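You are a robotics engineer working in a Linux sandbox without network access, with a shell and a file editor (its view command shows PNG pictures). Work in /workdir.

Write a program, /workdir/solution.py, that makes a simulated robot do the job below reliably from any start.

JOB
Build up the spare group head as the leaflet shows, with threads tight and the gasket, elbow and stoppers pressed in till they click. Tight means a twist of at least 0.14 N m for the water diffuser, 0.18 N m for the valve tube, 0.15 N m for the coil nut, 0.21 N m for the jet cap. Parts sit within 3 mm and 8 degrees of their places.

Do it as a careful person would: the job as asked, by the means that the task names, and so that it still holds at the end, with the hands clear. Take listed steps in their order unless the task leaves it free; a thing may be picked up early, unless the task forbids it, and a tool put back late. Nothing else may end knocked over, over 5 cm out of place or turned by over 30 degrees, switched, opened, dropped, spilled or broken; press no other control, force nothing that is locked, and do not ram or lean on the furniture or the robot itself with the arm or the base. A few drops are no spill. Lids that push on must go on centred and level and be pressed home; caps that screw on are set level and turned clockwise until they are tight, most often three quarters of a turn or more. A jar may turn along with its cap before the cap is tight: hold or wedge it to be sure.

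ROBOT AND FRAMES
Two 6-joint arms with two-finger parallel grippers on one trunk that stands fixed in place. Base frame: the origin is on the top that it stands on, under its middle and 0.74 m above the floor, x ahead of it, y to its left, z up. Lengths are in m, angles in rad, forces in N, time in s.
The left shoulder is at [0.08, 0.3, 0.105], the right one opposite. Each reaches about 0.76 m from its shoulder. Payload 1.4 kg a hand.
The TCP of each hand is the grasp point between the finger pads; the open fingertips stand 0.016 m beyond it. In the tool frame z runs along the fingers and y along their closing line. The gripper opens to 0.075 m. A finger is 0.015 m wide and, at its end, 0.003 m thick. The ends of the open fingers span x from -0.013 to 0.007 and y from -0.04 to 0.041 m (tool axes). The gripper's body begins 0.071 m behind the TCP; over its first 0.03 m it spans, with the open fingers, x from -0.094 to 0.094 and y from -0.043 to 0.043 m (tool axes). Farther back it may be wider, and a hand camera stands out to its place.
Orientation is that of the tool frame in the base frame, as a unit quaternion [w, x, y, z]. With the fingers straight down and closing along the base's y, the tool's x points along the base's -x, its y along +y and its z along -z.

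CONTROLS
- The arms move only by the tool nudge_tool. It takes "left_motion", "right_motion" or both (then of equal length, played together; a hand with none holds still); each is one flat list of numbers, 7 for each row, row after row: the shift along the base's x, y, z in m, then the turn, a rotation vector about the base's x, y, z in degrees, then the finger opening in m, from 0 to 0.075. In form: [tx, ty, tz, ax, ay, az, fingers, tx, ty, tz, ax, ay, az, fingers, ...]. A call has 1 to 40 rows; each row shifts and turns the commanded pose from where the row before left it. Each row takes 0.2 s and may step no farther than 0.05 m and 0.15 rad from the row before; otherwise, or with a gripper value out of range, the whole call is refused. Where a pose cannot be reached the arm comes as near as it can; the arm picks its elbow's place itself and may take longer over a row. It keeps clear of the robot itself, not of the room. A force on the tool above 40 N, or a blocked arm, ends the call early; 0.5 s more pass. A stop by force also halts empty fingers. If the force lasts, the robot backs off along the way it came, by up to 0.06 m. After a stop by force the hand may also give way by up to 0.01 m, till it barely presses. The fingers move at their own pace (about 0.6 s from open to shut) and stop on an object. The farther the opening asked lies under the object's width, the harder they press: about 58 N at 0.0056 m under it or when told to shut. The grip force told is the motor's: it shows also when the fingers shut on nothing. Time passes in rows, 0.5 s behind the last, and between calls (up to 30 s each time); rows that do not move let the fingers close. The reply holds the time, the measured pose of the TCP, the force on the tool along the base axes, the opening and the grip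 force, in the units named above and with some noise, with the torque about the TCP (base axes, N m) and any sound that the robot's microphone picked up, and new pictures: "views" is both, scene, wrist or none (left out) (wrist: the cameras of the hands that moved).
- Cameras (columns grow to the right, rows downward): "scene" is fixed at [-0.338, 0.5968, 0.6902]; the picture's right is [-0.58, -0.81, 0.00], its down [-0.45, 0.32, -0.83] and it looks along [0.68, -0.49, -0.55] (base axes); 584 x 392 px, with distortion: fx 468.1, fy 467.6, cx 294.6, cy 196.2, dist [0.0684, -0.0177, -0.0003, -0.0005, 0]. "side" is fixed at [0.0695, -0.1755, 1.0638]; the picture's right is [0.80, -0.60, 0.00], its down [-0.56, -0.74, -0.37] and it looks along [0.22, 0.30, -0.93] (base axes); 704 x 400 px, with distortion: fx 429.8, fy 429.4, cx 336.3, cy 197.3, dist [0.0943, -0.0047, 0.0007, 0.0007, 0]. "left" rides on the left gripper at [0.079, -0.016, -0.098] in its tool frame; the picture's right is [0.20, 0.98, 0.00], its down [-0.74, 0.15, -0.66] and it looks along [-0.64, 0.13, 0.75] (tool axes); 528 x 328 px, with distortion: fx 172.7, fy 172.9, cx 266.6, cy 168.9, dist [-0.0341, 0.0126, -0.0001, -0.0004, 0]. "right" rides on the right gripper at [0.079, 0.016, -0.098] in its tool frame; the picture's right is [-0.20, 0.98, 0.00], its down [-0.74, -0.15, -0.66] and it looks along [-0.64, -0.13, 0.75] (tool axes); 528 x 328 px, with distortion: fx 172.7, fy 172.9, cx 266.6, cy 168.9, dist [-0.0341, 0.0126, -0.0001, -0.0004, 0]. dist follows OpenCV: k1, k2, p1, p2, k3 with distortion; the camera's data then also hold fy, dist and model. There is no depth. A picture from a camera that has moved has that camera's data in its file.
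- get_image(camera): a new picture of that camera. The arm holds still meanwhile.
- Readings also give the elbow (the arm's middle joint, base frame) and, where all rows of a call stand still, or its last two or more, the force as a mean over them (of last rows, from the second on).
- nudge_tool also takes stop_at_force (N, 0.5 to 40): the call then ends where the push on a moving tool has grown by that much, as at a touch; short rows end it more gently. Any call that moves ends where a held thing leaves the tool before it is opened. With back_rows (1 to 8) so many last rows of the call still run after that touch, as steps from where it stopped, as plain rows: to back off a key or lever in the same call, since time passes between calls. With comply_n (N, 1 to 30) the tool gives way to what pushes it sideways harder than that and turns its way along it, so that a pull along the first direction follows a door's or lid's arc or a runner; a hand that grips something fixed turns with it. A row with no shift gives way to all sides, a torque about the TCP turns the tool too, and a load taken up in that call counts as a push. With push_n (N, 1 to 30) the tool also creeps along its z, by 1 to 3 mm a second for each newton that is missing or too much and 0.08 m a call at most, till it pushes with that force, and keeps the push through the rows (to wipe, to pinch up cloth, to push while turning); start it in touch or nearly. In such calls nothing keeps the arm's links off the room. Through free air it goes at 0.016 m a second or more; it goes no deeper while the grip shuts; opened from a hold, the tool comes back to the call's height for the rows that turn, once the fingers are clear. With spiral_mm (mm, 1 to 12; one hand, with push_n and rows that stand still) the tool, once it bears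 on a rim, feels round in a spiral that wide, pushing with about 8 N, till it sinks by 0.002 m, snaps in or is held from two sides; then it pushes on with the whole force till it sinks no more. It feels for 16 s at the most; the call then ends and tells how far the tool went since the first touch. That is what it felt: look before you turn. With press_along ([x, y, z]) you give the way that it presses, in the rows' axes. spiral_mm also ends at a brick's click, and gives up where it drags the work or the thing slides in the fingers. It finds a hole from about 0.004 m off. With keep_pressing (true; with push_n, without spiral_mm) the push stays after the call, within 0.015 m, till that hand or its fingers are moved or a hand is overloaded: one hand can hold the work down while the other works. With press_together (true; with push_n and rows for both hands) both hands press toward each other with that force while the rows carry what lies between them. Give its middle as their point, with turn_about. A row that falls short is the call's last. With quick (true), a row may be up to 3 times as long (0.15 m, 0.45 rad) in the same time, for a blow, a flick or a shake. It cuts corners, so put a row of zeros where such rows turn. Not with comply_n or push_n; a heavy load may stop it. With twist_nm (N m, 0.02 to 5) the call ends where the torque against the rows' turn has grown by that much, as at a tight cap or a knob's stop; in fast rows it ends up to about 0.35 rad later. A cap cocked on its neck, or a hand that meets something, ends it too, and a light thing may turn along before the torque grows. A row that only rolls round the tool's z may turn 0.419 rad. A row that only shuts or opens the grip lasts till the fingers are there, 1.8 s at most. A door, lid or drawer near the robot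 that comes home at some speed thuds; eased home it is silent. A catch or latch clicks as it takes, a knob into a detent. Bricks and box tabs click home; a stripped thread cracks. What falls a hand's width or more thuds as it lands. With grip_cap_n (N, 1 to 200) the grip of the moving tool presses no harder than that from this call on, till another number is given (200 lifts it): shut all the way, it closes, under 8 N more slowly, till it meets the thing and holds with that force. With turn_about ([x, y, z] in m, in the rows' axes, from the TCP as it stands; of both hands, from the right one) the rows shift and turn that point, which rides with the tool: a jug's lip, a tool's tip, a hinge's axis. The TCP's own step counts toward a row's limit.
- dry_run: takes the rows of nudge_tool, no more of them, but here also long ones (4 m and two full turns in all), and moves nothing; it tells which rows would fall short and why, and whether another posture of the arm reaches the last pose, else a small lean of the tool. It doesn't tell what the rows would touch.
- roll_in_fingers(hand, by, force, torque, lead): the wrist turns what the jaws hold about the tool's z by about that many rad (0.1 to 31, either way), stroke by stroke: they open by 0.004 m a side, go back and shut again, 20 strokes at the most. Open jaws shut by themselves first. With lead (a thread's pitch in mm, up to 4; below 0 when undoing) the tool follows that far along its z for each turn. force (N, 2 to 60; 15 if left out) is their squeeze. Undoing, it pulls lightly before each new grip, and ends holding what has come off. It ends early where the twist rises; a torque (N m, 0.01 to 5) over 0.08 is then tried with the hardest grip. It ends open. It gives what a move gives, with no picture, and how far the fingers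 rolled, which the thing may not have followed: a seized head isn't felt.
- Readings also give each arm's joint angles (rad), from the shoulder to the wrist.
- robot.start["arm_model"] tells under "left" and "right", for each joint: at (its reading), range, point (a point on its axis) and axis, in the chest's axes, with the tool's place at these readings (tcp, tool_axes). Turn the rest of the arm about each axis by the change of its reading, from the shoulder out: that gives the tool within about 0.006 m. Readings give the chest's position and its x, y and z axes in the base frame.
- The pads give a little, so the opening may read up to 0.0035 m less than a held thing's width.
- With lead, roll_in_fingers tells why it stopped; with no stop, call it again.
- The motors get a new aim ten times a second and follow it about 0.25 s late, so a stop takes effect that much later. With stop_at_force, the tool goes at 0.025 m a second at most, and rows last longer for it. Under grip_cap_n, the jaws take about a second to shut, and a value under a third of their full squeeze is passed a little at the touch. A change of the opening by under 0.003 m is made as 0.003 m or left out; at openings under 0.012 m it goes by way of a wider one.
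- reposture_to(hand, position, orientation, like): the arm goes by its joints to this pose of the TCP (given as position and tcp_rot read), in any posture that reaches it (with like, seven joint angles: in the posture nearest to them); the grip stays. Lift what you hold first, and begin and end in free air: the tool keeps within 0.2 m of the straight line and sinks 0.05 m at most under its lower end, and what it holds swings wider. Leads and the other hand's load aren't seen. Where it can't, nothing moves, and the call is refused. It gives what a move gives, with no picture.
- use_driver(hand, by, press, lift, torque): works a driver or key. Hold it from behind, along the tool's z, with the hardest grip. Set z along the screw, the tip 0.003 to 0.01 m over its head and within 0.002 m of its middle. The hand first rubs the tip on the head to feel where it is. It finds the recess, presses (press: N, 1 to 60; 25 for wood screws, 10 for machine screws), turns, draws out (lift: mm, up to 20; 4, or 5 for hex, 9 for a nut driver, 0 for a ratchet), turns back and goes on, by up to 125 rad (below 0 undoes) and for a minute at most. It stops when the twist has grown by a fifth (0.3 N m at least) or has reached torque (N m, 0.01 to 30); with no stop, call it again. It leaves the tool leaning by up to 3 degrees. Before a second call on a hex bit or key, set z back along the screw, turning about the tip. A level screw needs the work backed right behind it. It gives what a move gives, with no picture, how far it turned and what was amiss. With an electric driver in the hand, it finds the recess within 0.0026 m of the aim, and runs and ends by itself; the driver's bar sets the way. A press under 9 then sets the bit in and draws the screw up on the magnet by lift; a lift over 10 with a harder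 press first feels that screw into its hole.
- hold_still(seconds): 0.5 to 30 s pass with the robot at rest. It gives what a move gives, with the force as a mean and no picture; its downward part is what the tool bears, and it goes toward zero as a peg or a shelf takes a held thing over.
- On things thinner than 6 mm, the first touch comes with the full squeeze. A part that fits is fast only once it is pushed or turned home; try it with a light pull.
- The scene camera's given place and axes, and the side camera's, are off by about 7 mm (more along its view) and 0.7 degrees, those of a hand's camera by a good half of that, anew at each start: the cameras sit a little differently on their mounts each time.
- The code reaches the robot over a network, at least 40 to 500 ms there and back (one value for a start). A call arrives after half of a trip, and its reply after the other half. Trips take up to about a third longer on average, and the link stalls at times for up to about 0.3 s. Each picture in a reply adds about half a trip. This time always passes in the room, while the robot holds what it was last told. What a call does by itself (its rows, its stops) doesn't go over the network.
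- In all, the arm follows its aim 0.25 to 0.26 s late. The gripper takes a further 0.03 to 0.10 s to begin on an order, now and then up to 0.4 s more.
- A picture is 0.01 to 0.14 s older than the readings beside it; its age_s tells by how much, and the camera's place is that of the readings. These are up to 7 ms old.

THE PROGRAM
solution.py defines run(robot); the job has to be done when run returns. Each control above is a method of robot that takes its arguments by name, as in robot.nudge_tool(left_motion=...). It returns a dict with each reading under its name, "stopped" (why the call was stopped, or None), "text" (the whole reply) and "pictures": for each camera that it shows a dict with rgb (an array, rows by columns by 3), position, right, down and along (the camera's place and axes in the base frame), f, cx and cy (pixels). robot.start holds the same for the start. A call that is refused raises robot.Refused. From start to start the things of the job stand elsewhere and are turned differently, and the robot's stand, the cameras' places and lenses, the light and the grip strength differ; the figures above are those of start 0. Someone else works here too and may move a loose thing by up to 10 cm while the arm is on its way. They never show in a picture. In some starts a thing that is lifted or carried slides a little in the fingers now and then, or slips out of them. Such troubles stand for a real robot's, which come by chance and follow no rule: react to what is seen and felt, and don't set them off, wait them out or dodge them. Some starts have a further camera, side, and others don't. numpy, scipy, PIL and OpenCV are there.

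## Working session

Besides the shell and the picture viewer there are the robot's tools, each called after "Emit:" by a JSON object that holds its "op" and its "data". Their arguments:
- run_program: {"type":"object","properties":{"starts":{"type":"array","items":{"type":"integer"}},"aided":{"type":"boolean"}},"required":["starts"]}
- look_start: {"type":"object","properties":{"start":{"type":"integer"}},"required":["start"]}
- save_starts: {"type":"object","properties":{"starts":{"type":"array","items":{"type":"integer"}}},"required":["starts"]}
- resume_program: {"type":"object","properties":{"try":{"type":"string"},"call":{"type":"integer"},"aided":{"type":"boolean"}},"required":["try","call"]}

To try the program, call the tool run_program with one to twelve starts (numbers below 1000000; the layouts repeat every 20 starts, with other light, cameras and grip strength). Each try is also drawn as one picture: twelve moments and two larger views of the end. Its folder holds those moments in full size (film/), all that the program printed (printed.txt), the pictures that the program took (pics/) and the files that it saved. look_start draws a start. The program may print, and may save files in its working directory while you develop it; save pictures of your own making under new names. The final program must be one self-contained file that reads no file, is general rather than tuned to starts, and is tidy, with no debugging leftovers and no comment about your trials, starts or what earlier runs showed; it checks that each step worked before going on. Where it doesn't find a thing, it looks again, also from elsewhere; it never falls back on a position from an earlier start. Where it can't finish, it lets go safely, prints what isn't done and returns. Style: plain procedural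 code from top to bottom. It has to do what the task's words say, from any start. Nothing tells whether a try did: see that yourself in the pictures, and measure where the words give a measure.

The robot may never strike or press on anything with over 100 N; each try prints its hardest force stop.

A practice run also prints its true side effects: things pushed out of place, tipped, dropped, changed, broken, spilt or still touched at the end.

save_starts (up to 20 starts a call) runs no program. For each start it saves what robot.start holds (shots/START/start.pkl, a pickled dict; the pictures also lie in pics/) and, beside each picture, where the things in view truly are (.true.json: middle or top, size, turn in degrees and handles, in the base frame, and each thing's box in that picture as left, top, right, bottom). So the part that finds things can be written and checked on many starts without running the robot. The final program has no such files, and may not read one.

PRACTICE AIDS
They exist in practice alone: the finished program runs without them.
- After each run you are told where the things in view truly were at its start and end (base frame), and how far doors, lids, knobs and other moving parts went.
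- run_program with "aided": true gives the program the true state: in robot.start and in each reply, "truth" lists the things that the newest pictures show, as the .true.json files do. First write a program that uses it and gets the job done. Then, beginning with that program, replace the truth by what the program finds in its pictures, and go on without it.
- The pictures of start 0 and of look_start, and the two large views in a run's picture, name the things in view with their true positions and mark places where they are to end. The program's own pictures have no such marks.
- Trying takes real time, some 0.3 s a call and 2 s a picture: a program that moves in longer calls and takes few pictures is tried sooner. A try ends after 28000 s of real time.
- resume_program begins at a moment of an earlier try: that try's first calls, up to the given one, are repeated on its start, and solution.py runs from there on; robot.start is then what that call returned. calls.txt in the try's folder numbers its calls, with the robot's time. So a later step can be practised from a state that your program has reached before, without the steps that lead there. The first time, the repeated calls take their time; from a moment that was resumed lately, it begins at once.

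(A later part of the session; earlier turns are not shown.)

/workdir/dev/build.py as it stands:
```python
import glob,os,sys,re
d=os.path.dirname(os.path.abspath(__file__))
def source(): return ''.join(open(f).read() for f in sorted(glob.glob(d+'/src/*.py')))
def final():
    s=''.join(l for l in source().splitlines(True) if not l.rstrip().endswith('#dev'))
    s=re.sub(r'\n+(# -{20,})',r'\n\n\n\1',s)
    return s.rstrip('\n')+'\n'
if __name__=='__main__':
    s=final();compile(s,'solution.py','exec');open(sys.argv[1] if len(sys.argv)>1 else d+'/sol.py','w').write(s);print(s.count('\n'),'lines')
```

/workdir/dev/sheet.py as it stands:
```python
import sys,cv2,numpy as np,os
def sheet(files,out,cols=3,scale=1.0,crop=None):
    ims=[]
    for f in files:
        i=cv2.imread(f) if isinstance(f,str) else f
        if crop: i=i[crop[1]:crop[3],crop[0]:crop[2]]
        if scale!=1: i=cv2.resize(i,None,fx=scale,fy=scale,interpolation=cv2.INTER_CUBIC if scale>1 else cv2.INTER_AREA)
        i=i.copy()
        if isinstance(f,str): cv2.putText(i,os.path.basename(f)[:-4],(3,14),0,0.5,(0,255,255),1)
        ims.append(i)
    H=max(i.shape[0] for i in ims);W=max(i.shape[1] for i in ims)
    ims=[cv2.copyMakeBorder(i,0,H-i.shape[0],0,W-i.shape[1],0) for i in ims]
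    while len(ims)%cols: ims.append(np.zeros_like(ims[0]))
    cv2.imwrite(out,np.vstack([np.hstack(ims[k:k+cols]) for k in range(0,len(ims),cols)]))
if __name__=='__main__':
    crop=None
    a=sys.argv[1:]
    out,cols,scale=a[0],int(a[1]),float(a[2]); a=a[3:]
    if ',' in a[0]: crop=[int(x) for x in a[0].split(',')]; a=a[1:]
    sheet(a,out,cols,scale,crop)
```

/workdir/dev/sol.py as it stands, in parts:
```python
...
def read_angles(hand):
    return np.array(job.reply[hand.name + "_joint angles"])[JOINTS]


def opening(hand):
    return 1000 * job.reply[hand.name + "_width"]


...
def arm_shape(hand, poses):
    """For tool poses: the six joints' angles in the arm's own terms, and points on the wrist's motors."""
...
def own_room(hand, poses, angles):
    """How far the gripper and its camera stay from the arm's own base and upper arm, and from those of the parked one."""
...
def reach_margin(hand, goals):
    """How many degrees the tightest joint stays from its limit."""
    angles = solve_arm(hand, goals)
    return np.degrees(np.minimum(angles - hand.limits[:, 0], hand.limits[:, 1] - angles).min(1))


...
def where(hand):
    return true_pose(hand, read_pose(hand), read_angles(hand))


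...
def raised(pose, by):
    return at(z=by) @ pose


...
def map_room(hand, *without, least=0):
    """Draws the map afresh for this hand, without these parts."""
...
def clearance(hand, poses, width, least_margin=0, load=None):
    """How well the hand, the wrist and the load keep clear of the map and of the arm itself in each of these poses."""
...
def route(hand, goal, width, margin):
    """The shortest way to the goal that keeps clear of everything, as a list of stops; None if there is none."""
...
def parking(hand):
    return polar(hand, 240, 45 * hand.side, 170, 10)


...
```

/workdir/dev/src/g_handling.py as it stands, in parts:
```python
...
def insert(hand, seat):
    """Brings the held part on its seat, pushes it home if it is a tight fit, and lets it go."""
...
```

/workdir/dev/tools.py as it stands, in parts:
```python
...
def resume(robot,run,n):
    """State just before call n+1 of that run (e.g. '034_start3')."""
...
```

```bash
cd /workdir; awk '/STEP red stopper/{f=1;print;next} /^STEP/{f=0} f' runs/052_start63/notes.txt | grep -vE "^   obs|^    end|candidate|  hue|  insp" | cut -c1-170 | sed -n 1,200p | grep -vE "  low [0-9]" | tail -90 | head -75
```

```text
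  #767 nudge_tool: heard: snap
  push 767 [-0.1  0.3 -1.7] [-0.5  0.1 20.8] <109.6 31.4 z37-57 y108 t1>
  open 769 8.0 <109.6 31.4 z37-57 y108 t0>
DONE red stopper <109.6 31.4 z37-57 y108 t0>
STEP red stopper 769 clock 1477.3 23:46:47
 plan 769 right cost 56.6 lean 146 [ 158.71 -178.17   15.28]
  pick m0.43 n87 err [ 126.  -434.9  -36.6] yaw 89 tilt 179.9/0
  feel m0.38 n95 err [ 124.9 -434.   -35.9] yaw 89 tilt 179.9/0
  gripped 781 15.6 57.8 [-0.1 -0.8  1.1]
  low m0.32 n52 err [ 125.5 -434.   -35.9] yaw 89 tilt 179.9/0
  held [0.5 0. ]:0.34 m0.32 n51 err [ 125.1 -434.6   -6.1] yaw 89 tilt 179.4/0
  held [ 0. -5.]:0.36 m0.27 n51 err [  25.1 -195.7   -2.3] yaw 116 tilt 112.6/0
  open 791 20.0 <109.6 31.4 z37-57 y108 t0>
  found red stopper [ 150. -181.    9.] tilt 90 merit 0.69
 plan 795 left cost 33.5 lean 50 direct
  pick m0.49 n60 err [  19.4 -199.   -36.3] yaw -106 tilt 90.0/0
  feel m0.37 n64 err [  13.3 -197.7  -35.3] yaw -106 tilt 90.0/0
  feel m0.24 n59 err [  16.9 -199.6  -34.6] yaw -106 tilt 90.0/0
  feel m0.30 n58 err [  14.4 -197.9  -34.5] yaw -106 tilt 90.0/0
  gripped 824 15.2 58.2 [-2.3 -3.   0.1]
  low m0.24 n20 err [  13.5 -200.5  -34.4] yaw -106 tilt 90.0/0
  held [-1.5 -0. ]:0.29 m0.28 n20 err [  14.5 -202.5   -3.1] yaw -106 tilt 89.7/0
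  #826 nudge_tool: left hand out of reach, approached as far as the arm can: row 9 (row 9: the arm would meet the other arm; short by 0.004 m and 0.105 rad)
TROUBLE 826 the left arm fell short <109.6 31.4 z37-57 y108 t0>
  #828 nudge_tool: left hand out of reach, approached as far as the arm can: row 1 (row 1: the arm would meet the other arm; short by 0.008 m and 0.0 rad)
  #830 nudge_tool: left hand out of reach, approached as far as the arm can: row 1 (row 1: the arm would meet the other arm; short by 0.008 m and 0.0 rad)
  #832 nudge_tool: left hand out of reach, approached as far as the arm can: row 1 (row 1: the arm would meet the other arm; short by 0.008 m and 0.0 rad)
  #833 nudge_tool: left hand out of reach, approached as far as the arm can: row 1 (row 1: the arm would meet the other arm; short by 0.002 m and 0.105 rad)
TROUBLE 833 the left arm fell short <109.6 31.4 z37-57 y108 t0>
  #835 nudge_tool: left hand out of reach, approached as far as the arm can: row 1 (row 1: the arm would meet the other arm; short by 0.009 m and 0.0 rad)
  #837 nudge_tool: left hand out of reach, approached as far as the arm can: row 1 (row 1: the arm would meet the other arm; short by 0.008 m and 0.0 rad)
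  #839 nudge_tool: left hand out of reach, approached as far as the arm can: row 1 (row 1: the arm would meet the other arm; short by 0.008 m and 0.0 rad)
  held [0. 0.]:0.28 m0.28 n20 err [  24.  -220.4   -4.9] yaw -171 tilt 89.8/0
  open 849 20.0 <109.6 31.4 z37-57 y108 t0>
  found red stopper [ 166. -209.    9.] tilt 90 merit 0.66
 plan 854 left cost 29.9 lean 50 direct
  pick m0.54 n58 err [  36.3 -229.5  -38.2] yaw -162 tilt 90.0/0
  feel m0.46 n64 err [  34.1 -223.9  -36.8] yaw -162 tilt 90.0/0
  feel m0.21 n67 err [  28.  -211.9  -29. ] yaw -160 tilt 90.0/0
  feel m0.43 n56 err [  34.8 -224.   -36.2] yaw -160 tilt 90.0/0
  gripped 884 0.0 42.5 [-9.  16.  -1.3]
TROUBLE 884 the fingers missed the red stopper <109.6 31.4 z37-57 y108 t0>
  found red stopper [ 165. -206.   10.] tilt 180 merit 0.81
 plan 891 left cost 56.4 lean 140 [279.64 166.97  15.28]
  pick m0.25 n86 err [  37.2 -227.9  -36.4] yaw 89 tilt 179.9/0
  feel m0.15 n97 err [  36.1 -226.1  -34.8] yaw 89 tilt 179.9/0
  gripped 904 15.4 58.4 [ 0.4 -1.3  0.4]
  low m0.12 n41 err [  37.4 -227.6  -35. ] yaw 89 tilt 179.9/0
  shut [-2.5 -0. ]:0.28 m0.19 n40 err [  37.  -226.7   -9.6] yaw 89 tilt 179.4/0
  held [-1.5 -0. ]:0.24 m0.19 n40 err [  37.  -226.7   -9.6] yaw 89 tilt 179.4/0
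  held [  0.  -11.5]:0.15 m0.10 n40 err [148.7 154.1   0.1] yaw 93 tilt 112.5/0
  open 916 20.0 <109.6 31.4 z37-57 y108 t0>
  found red stopper [268. 190.   8.] tilt 90 merit 0.68
 plan 920 left cost 45.7 lean 100 [308.03 119.03   8.09]
  pick m0.41 n55 err [140.8 168.7 -40.2] yaw -148 tilt 90.1/0
  gripped 929 15.6 57.8 [-0.6 -0.  -0.4]
  low m0.38 n33 err [140.4 168.3 -40.5] yaw -148 tilt 90.2/0
  held [-0.5 -0. ]:0.35 m0.35 n33 err [140.5 168.1 -10. ] yaw -148 tilt 90.0/0
  held [0. 0.]:0.35 m0.35 n33 err [173.1 104.6  -5.2] yaw -127 tilt 90.7/0
  open 943 19.8 <109.6 31.4 z37-57 y108 t0>
  found red stopper [301. 128.  10.] tilt 180 merit 0.75
 plan 947 left cost 57.4 lean 140 [279.64 166.97  15.28]
  pick m0.17 n85 err [175.3 105.7 -37.8] yaw 89 tilt 180.0/0
  feel m0.14 n97 err [169.8 108.6 -35.6] yaw 89 tilt 180.0/0
  gripped 959 17.4 58.6 [ 4.6 -4.2  0.9]
  low m0.06 n55 err [174.4 103.5 -35.6] yaw 89 tilt 179.9/0
  shut [4.5 0. ]:0.08 m0.08 n55 err [173.5 104.1  -7.2] yaw 89 tilt 179.4/0
  held [-1. -0.]:0.08 m0.08 n55 err [173.5 104.1  -7.2] yaw 89 tilt 179.4/0
  held [0. 0.]:0.11 m0.11 n39 err [149.2 153.9  -0.3] yaw 37 tilt 113.2/0
  open 970 20.0 <109.6 31.4 z37-57 y108 t0>
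  found red stopper [266. 190.   8.] tilt 90 merit 0.71
 plan 974 right cost 43.6 lean 100 [308.05  94.07   8.39]
  pick m0.39 n83 err [138.2 167.4 -38.1] yaw -148 tilt 90.0/0
  feel m0.19 n104 err [139.1 158.4 -25.8] yaw -155 tilt 90.0/0
  gripped 984 0.0 41.5 [-0.1  1.2 11.3]
```

```bash
cd /workdir; cat dev/ed.py; grep -n "TROUBLE" -B12 runs/053_start68/notes.txt | grep -vE "  low [0-9]|   obs" | cut -c1-190 | head -40
```

```text
def sub(p,*pairs):
    p='/workdir/dev/src/'+p;s=open(p).read()
    for a,b in zip(pairs[::2],pairs[1::2]):
        assert s.count(a)==1,(p,a,s.count(a));s=s.replace(a,b)
    open(p,'w').write(s)
def func(p,name,text):
    """Replaces a top-level function."""
    import re
    p='/workdir/dev/src/'+p;s=open(p).read();m=re.search(r'^def %s\(.*?(?=\n\n\n|\n*\Z)'%name,s,re.S|re.M);assert m,name
    open(p,'w').write(s[:m.start()]+text.strip('\n')+s[m.end():])
219-  stroke 304 right 396 135 [-3.5  0.8 19. ] 27.9 [0.07, -0.2, 0.0] <64.1 -0.0 z52-78 y-94 t0> 
220-  stroke 308 right 527 135 [-2.5  0.3 20.2] 27.9 [-0.6, 0.26, 0.03] <64.1 -0.0 z52-78 y146 t0> 
221-  stroke 315 right 658 135 [-3.8  0.8 19. ] 27.9 [0.35, -0.31, 0.03] <64.1 -0.0 z51-77 y24 t0> 
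222-  stroke 321 right 790 135 [-7.5  2.3 20.8] 27.9 [0.46, -0.36, -0.03] <64.1 -0.0 z51-77 y-95 t0> 
223-  stroke 327 right 922 135 [-5.7  1.6 18.3] 27.9 [-0.32, 0.22, 0.04] <64.1 -0.0 z50-76 y145 t0> 
224-  #334 nudge_tool: stopped in row 33 (right hand): the torque grew by the amount asked; the commanded pose is now the measured one
225-  stroke 334 right 1053 135 [-5.6  0.9 23.2] 27.9 [-0.59, 0.24, -0.12] <64.1 -0.0 z50-76 y30 t0> 
226-  tighten [0.   0.2  0.28 0.36 0.39 0.47 0.48 0.9 ] <64.1 -0.0 z50-76 y23 t0> 
227-  tight after 1188
228-DONE jet cap <64.1 -0.0 z50-76 y22 t0>
229-STEP valve seal 343 clock 746.7 01:45:42
230- plan 343 left cost 1.0 lean 0 direct
231:TROUBLE 343 there is no clear way for the right arm <-267.9 21.4 z18-21 y-23 t0>
--
272-  push 408 [ 1.3 -0.6  1.7] [-0.8 -3.  17.6] <8.5 -0.4 z49-53 y-150 t1>
273-  push 409 [ 1.3 -0.5  1.6] [-1.3 -2.1 20.2] <8.5 -0.4 z49-53 y-150 t1>
274-  push 410 [ 1.3 -0.6  1.3] [-2.7 -2.2 22.7] <8.5 -0.4 z49-53 y-150 t1>
276-  hue [0.69]
277-  insp 3 m0.59 n0 err [0.5 2.2 1.8] yaw 150 tilt 0.0/1
278-  inspect [0.37 0.45 0.53 0.54 0.56 0.59 0.56 0.55 0.54 0.48 0.4  0.31 0.25] <8.5 -0.4 z49-53 y-150 t1>
279-DONE valve seal <8.5 -0.4 z49-53 y-150 t1>
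280-STEP valve plunger 412 clock 875.2 01:49:22
281- plan 412 left cost 1.0 lean 0 direct
283-  pick m0.14 n39 err [-3.2  3.9 -0.6] yaw 30 tilt 0.0/0
284:TROUBLE 414 the valve plunger is not where it was <-380.4 107.1 z0-28 y37 t0>
```

```bash
cd /workdir; cat dev/src/f_tracing.py
```

```text
# ---------------------------------------------------------------- finding the parts

MIDDLE = np.array([280, 0, 0])
LIKELY, SURE = 0.36, 0.55


def height_of(name):
    return max(solid.high for solid in SHAPES[name] if solid.frame is None)


def girth_of(name):
    return max(solid.radius for solid in SHAPES[name])


def period_of(name):
    """After how many degrees a part looks the same again; nought if it is round."""
    return next(360 if how.keyed else how.turn for how in LEAFLET if how.name == name)


def support(points):
    """The height of what a part would stand on."""
    return np.select([within("head", points), within("left tray", points) | within("right tray", points)],
                     [HEAD[0].high, FLOOR], 0)


def hue(views, name, poses):
    """How well the colours fit the part's own in each pose, from nought to one."""
    solid, own = SHAPES[name][0], np.array(TINTS.get(name, PLAIN))
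    radius = (solid.hole + solid.radius) / 2 if solid.hole else solid.radius * (0.75 if name == "valve tube" else 0.4)
    spots = circle(solid.middle, radius, solid.high - 1, 99)[::2, :3]
    points = spots @ np.swapaxes(poses[:, :3, :3], 1, 2) + poses[:, None, :3, 3]
    total, count = np.zeros(len(poses)), 1
    for view in views:
        colours, weight = glimpse(view, points)
        weight = weight * visible(view, points)
        miss = norm(chroma(colours) - view.hand.tint - own, axis=-1) / (0.05 + 0.3 * norm(own - PLAIN))
        total, count = total + ((weight > 0) * np.exp(-miss ** 2 / 2)).sum(1), count + (weight > 0).sum(1)
    return total / count


def resting(name, tilt):
    """The pose of a part that is tipped by this angle and rests on a level top, with its middle over the origin."""
    pose = twist([0, 0, 0, 0, np.radians(tilt), 0]) @ at(z=-height_of(name) / 2)
    return raised(pose, -min(moved(pose, rim_points(solid))[:, 2].min() for solid in SHAPES[name]))


def on_its_side(name):
    return resting(name, 98 if name == "valve tube" else 90)


def ways_to_rest(name, tumbled):
    """The poses in which a part may rest on a level top at the origin."""
    ways = [at(yaw=yaw) for yaw in {0: [0], 60: [0, 30], 360: [0, 22, 45, 67]}[period_of(name)]]
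    if tumbled:
        return ([at(yaw=yaw) @ on_its_side(name) for yaw in range(0, 360, 15)]
                + [way @ resting(name, 180) for way in ways if name in TOP_HEAVY])
    return ways + [at(z=PEG_TOP - FLOOR)] * (height_of(name) < 4)


def polish(views, name, pose, sigma=2):
    """Lays a part that rests at a known height on the pictures."""
    shape, period, standing = SHAPES[name], period_of(name), abs(pose[2, 2]) > 0.7
    place, turned = at(*pose[:3, 3]), at(*-pose[:3, 3]) @ pose
    yaws = wrap(np.arange(0, period or 1, 7.5), period or 1) if standing else span(10, 5)
    for _ in range(2):
        tries = [place @ at(*shift) @ turned for shift in grid(span(1.5 * sigma, 1), span(1.5 * sigma, 1))]
        total, count = scores(views, shape, place @ turned, tries, 3)
        place = at(*tries[np.argmax(total / np.sqrt(count + 10))][:3, 3])
        if len(yaws) == 1:
            break
        tries = [at(yaw=yaw) @ turned for yaw in yaws]
        turned = max(tries, key=lambda turn: np.subtract(*scores(views, shape, place @ turn, [place @ turn], 3) * np.c_[1, 0.1].T))
        yaws = span(5, 5)
    level = carry_twist(inv(turned))
    doubt = level @ spread(sigma, sigma, 0.5, 0.3, 0.3, 5 if period or not standing else 0.01) @ level.T
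    found = fit(views, shape, place @ turned, doubt, (2, 1.5, 1.5))
    found.merit = found.match + 0.35 * hue(views, name, found.pose[None])[0] - 0.15 / max(1, len(views)) ** 2
    return found


def dark_end_first(views, name, pose):
    """The pose of a lying pin or sleeve, turned end for end if need be so that its darker end is its foot."""
    height, darkness = height_of(name), 0
    for view, (z, way) in itertools.product(views, ((0, -1), (height, 1))):
        points = moved(pose, grid(*[span(0.4, 0.2) * girth_of(name)] * 2, [z]))
        (colours, weight), sight = glimpse(view, points), view.camera[:3, 3] - points[0]
        seen, facing = (weight > 0) & visible(view, points), way * pose[:3, 2] @ sight / norm(sight)
        if seen.mean() > 0.5 and facing > 0.3:
            shade = np.percentile(colours[seen].mean(1), 30) / np.median(view.image[view.free])
            darkness += way * (min(shade, 1) - 0.7) * facing
            note("    end", z, round(shade, 2), round(facing, 2))  #dev
    return pose if darkness >= 0 else pose @ at(z=height) @ twist([0, 0, 0, np.pi, 0, 0])


def either_way_up(views, name, pose):
    """Lays a part on the pictures; one that can stand on its head is tried both ways up."""
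    poses = [pose]
    if name in TOP_HEAVY and abs(pose[2, 2]) > 0.7:
        poses.append(pose @ resting(name, 180))
    return max((polish(views, name, one) for one in poses), key=lambda found: found.total / np.sqrt(found.count + 10))


def vacant(part, places):
    """Whether the other parts leave room for this one at these places."""
    free = np.ones(len(places), bool)
    for other in job.parts:
        if other is not part and other.pose is not None:
            apart = norm(places[:, :2] - middle_of(other)[:2], axis=1)
            free &= apart > girth_of(other.name) * 0.8 + girth_of(part.name) * 0.7
    return free


def free_places(part, middle, radius):
    """The places near the middle where the part may stand."""
    places = grid(span(radius, 3), span(radius, 3), [0]) + [*middle[:2], 0]
    places = places[nearest(job.bare, cells(places))]
    places[:, 2] = support(places)
    barred = within("head", places, -8)
    if part.handled:
        barred = hidden(built()[1:], np.array([0, 0, 1e5]), moved(inv(body_pose("head")), places), 3)
    return places[vacant(part, places) & ~barred]


def middle_of(part):
    return moved(part.pose, [0, 0, height_of(part.name) / 2])


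def sightings(views, part, places, tumbled=False, most=5):
    """The likeliest poses of the part among these places, the best first."""
    shape, rough = SHAPES[part.name], []
    tiles, labels = np.unique(places[:, :2] // 75, axis=0, return_inverse=True)
    for label in range(len(tiles)):
        own = places[labels.ravel() == label]
        near = best_views(views, own.mean(0), 4)
        for way in ways_to_rest(part.name, tumbled) if near else []:
            poses = np.tile(way, (len(own), 1, 1))
            poses[:, :3, 3] += own
            colour = hue(near, part.name, poses)
            poses, colour = poses[colour > 0.12], colour[colour > 0.12]
            if len(poses):
                total, count = scores(near, shape, at(*own.mean(0)) @ way, poses, max(3, girth_of(part.name) / 3))
                merit = total / (count + 10) + 0.2 * colour
                rough += [(merit[index], poses[index]) for index in np.argsort(-merit)[:12]]
    found = []
    for _, pose in sorted(rough, key=lambda choice: -choice[0]):
        if len(found) < most and all(norm(pose[:3, 3] - other.pose[:3, 3]) > 7 for other in found):
            found.append(either_way_up(best_views(views, pose[:3, 3]), part.name, pose))
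    return sorted(found, key=lambda one: -one.merit)


def candidates(views, part, middle, radius):
    """The likeliest poses of the part near the middle, upright or tumbled, the best first."""
    places = free_places(part, middle, radius)
    found = sightings(views, part, places)
    if height_of(part.name) > girth_of(part.name) * 1.3 and (part.handled or not found or found[0].merit < SURE):
        found += sightings(views, part, places, tumbled=True)
    for one in found:
        if lies(one) and len(SHAPES[part.name]) == 1:
            one.pose = dark_end_first(views, part.name, one.pose)
    return sorted(found, key=lambda one: -one.merit)


def find_parts(views, parts):
    """Shares out the sightings among these parts so that they agree best all told."""
    offers = [(found, row) for row, part in enumerate(parts) for found in candidates(views, part, MIDDLE, 700)]
    offers = sorted((offer for offer in offers if offer[0].merit > LIKELY), key=lambda offer: -offer[0].merit)
    places = np.array([moved(found.pose, [0, 0, height_of(parts[row].name) / 2])[:2] for found, row in offers])
    merits, chosen = np.zeros((len(parts), len(offers))), {}
    for place, (found, row) in zip(places[::-1], offers[::-1]):
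        site = np.argmax(norm(places - place, axis=1) < 16)
        merits[row, site], chosen[row, site] = found.merit, found
    for row, site in sorted(zip(*linear_sum_assignment(-merits)), key=lambda pair: -merits[pair]):
        if merits[row, site] and vacant(parts[row], chosen[row, site].pose[None, :3, 3])[0]:
            parts[row].pose = chosen[row, site].pose
            FOUND(parts[row], chosen[row, site])  #dev


def prepare(views):
    """Makes the pictures ready for finding parts in them."""
    for view in views:
        steady(view)
        view.blockers = [(built(), body_pose("head"))] + rims()
    return views


def survey():
    """Looks the table over with both hands, calibrates them, and finds the head, the trays and the parts."""
    views = [new_view(hand, job.reply) for hand in job.hands]
    for hand in job.hands:
        own = []
        for x, y, z, heading, lean, width in LOOKOUTS:
            own.append(look(hand, posture([x, hand.side * y, z], hand.side * heading, lean), width=width, pace=45))
        move(hand, parking(hand), pace=45)
        calibrate_mount(hand, own[:5])
        for view in own:
            aim_view(view)
        learn_tint(hand, own)
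        views += own
    for view in views:
        aim_view(view)
    find_bodies(views, BODIES, 1000)
    map_ground(views)
    prepare(views)
    for names in BY_SIZE:
        find_parts(views, [part for part in job.parts if part.name in names])


def look_around(places, turns=(-70, 0, 70)):
    """Pictures of these places from several sides, each by the nearest empty hand."""
    views = []
    for place, turn in itertools.product(places, turns):
        hand = min(job.hands, key=lambda hand: (hand.held is not None, norm(place[:2] - hand.base)))
        radial = bearing(place[:2] - hand.base)
        choices = grid(np.arange(170, 520, 25), span(30, 7.5), place[2] + np.array([80, 100, 125, 155]), [-15, 0, 15, 30])
        poses = np.array([posture(polar(hand, out, radial + swing, z, 0)[:3, 3], radial + turn, lean)
                          for out, swing, z, lean in choices])
        ahead = (inv(poses @ hand.camera) @ [*place, 1])[:, :3]
        cost = norm(ahead, axis=1) + 250 * norm(ahead / norm(ahead, axis=1)[:, None] - [0, -0.3, 0.954], axis=1)
        map_room(hand, least=50)
        cost[~(reach_margin(hand, poses) > 3) | (clearance(hand, poses, 75, 2) < 5)] = np.inf
        if np.isfinite(cost.min()) and way_to(hand, poses[cost.argmin()], 75):
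            views.append(new_view(hand, travel(hand, poses[cost.argmin()], 75, rest=2, views="wrist")))
    return views


def find_again(body):
    """Finds a body that has been moved, and takes along the parts that were on it."""
    before = body_pose(body)
    riders = [part for part in job.parts if part.pose is not None and within(body, middle_of(part))]
    find_bodies(look_around(before[:3, 3] + grid([0], [-70, 70], [30])), [body], 140)
    if body != "head":
        put_body(body, body_pose(body) @ at(yaw=180 * (before[:2, 0] @ body_pose(body)[:2, 0] < 0)), 1.5, 0.7)
    for part in riders:
        part.pose = body_pose(body) @ inv(before) @ part.pose
    note("  found again", body, (body_pose(body) - before)[:2, 3].round(), round(yaw_of(inv(before) @ body_pose(body))))  #dev


def search_views(places):
    """Looks round these places, and goes after any body that is not where it was."""
    views = look_around([np.array([*place[:2], 15]) for place in places])
    for body in BODIES:
        showing = [view for view in views if in_sight(view, body) > 0.25]
        if showing and all(observe(view, body) is None for view in showing):
            find_again(body)
    return prepare(views)


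def look_for(part):
    """Searches for a part ever more widely from where it was last, and looks closely at whatever resembles it."""
    part.pose, last, best = None, part.last, SimpleNamespace(merit=LIKELY, pose=None)
    ring = last + np.array([[0, 130, 0], [0, -130, 0], [-100, 0, 0]])
    everywhere = grid([250], [-480, -330, -170, 0, 170, 330, 480], [0])
    for places, radius in (([last], 125), (ring, 250), (everywhere, 1000)):
        for found in candidates(search_views(places), part, last, radius)[:3]:
            place = found.pose[:3, 3]
            if len(places) == 1 and norm((place - last)[:2]) < 5:
                found.merit += 0.12
            elif found.merit > 0.3 and (len(places) > 1 or norm((place - last)[:2]) > 45):
                found = max(candidates(search_views([place]), part, place, 25), key=lambda one: one.merit, default=best)
            note("  candidate", found.pose if found.pose is None else found.pose[:3, 3].round(), "%.2f" % found.merit, true_local(part.name))  #dev
            best = max(best, found, key=lambda one: one.merit)
            if best.merit > SURE:
                break
        if best.merit > SURE:
            break
    if best.pose is None:
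        raise Trouble("the %s is nowhere to be seen" % part.name)
    part.pose, part.seen_closely = best.pose, True
    FOUND(part, best)  #dev


def sight_head(view):
    """Returns the head's pose as this picture shows it. If it matches poorly, it is sought farther off."""
    found = locate(view, "head")
    if found.match < 0.38:
        believed = job.state.copy(), job.doubt.copy()
        put_body("head", seek([view], built(), body_pose("head"), span(18, 2), span(18, 2), span(9, 1.5), spacing=6), 3, 1.5)
        farther = locate(view, "head")
        if farther.match > max(0.2, found.match + 0.06):
            found = farther
            note("  head moved", (job.state - believed[0])[BODIES["head"]] * [1, 1, 57.3])  #dev
        else:
            job.state, job.doubt = believed
    shift = observe(view, "head", found)
    if shift is None:
        job.head_lost = True
        raise Trouble("the head is not where it was")
    return shift @ body_pose("head")
```

```bash
cd /workdir; cat > /tmp/t.py <<'E'
import sys; sys.path.insert(0,'/workdir/dev')
from tools import *
import tools
resume(None,'053_start68',343)
h=job.right
print(where(h).round(2), opening(h), where(job.left)[:3,3], np.degrees(read_angles(h)))
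for least,margin in((32,2),(0,1)):
    map_room(h,None,least=least)
    ends=np.array([where(h),parking(h)])
    print(least,clearance(h,ends,opening(h),margin), own_room(h,ends,arm_shape(h,ends)[0]))
    for dz in (3,6,12,25,50):
        p=raised(where(h),dz)[None];print(dz,clearance(h,p,opening(h),margin),reach_margin(h,p))
    print(route(h,parking(h),opening(h),margin))
E
python /tmp/t.py
```

```text
[[ -0.92   0.26   0.31 349.15]
 [  0.24   0.97  -0.09  97.96]
 [ -0.33  -0.01  -0.95  71.32]
 [  0.     0.     0.     1.  ]] 41.099999999999994 [231.44 468.3  172.67] [ 55.    55.81  32.6   86.17 107.49  68.58]
32 [-29.25  63.69] [168.75  67.71]
3 [-26.25] [0.35]
6 [-23.25] [-0.96]
12 [-17.25] [-4.17]
25 [-4.25] [-12.84]
50 [20.75] [-13.17]
None
0 [-19.05  67.71] [168.75  67.71]
3 [-16.05] [0.35]
6 [-13.05] [-0.96]
12 [-7.05] [-4.17]
25 [5.95] [-12.84]
50 [30.95] [-13.17]
None
```

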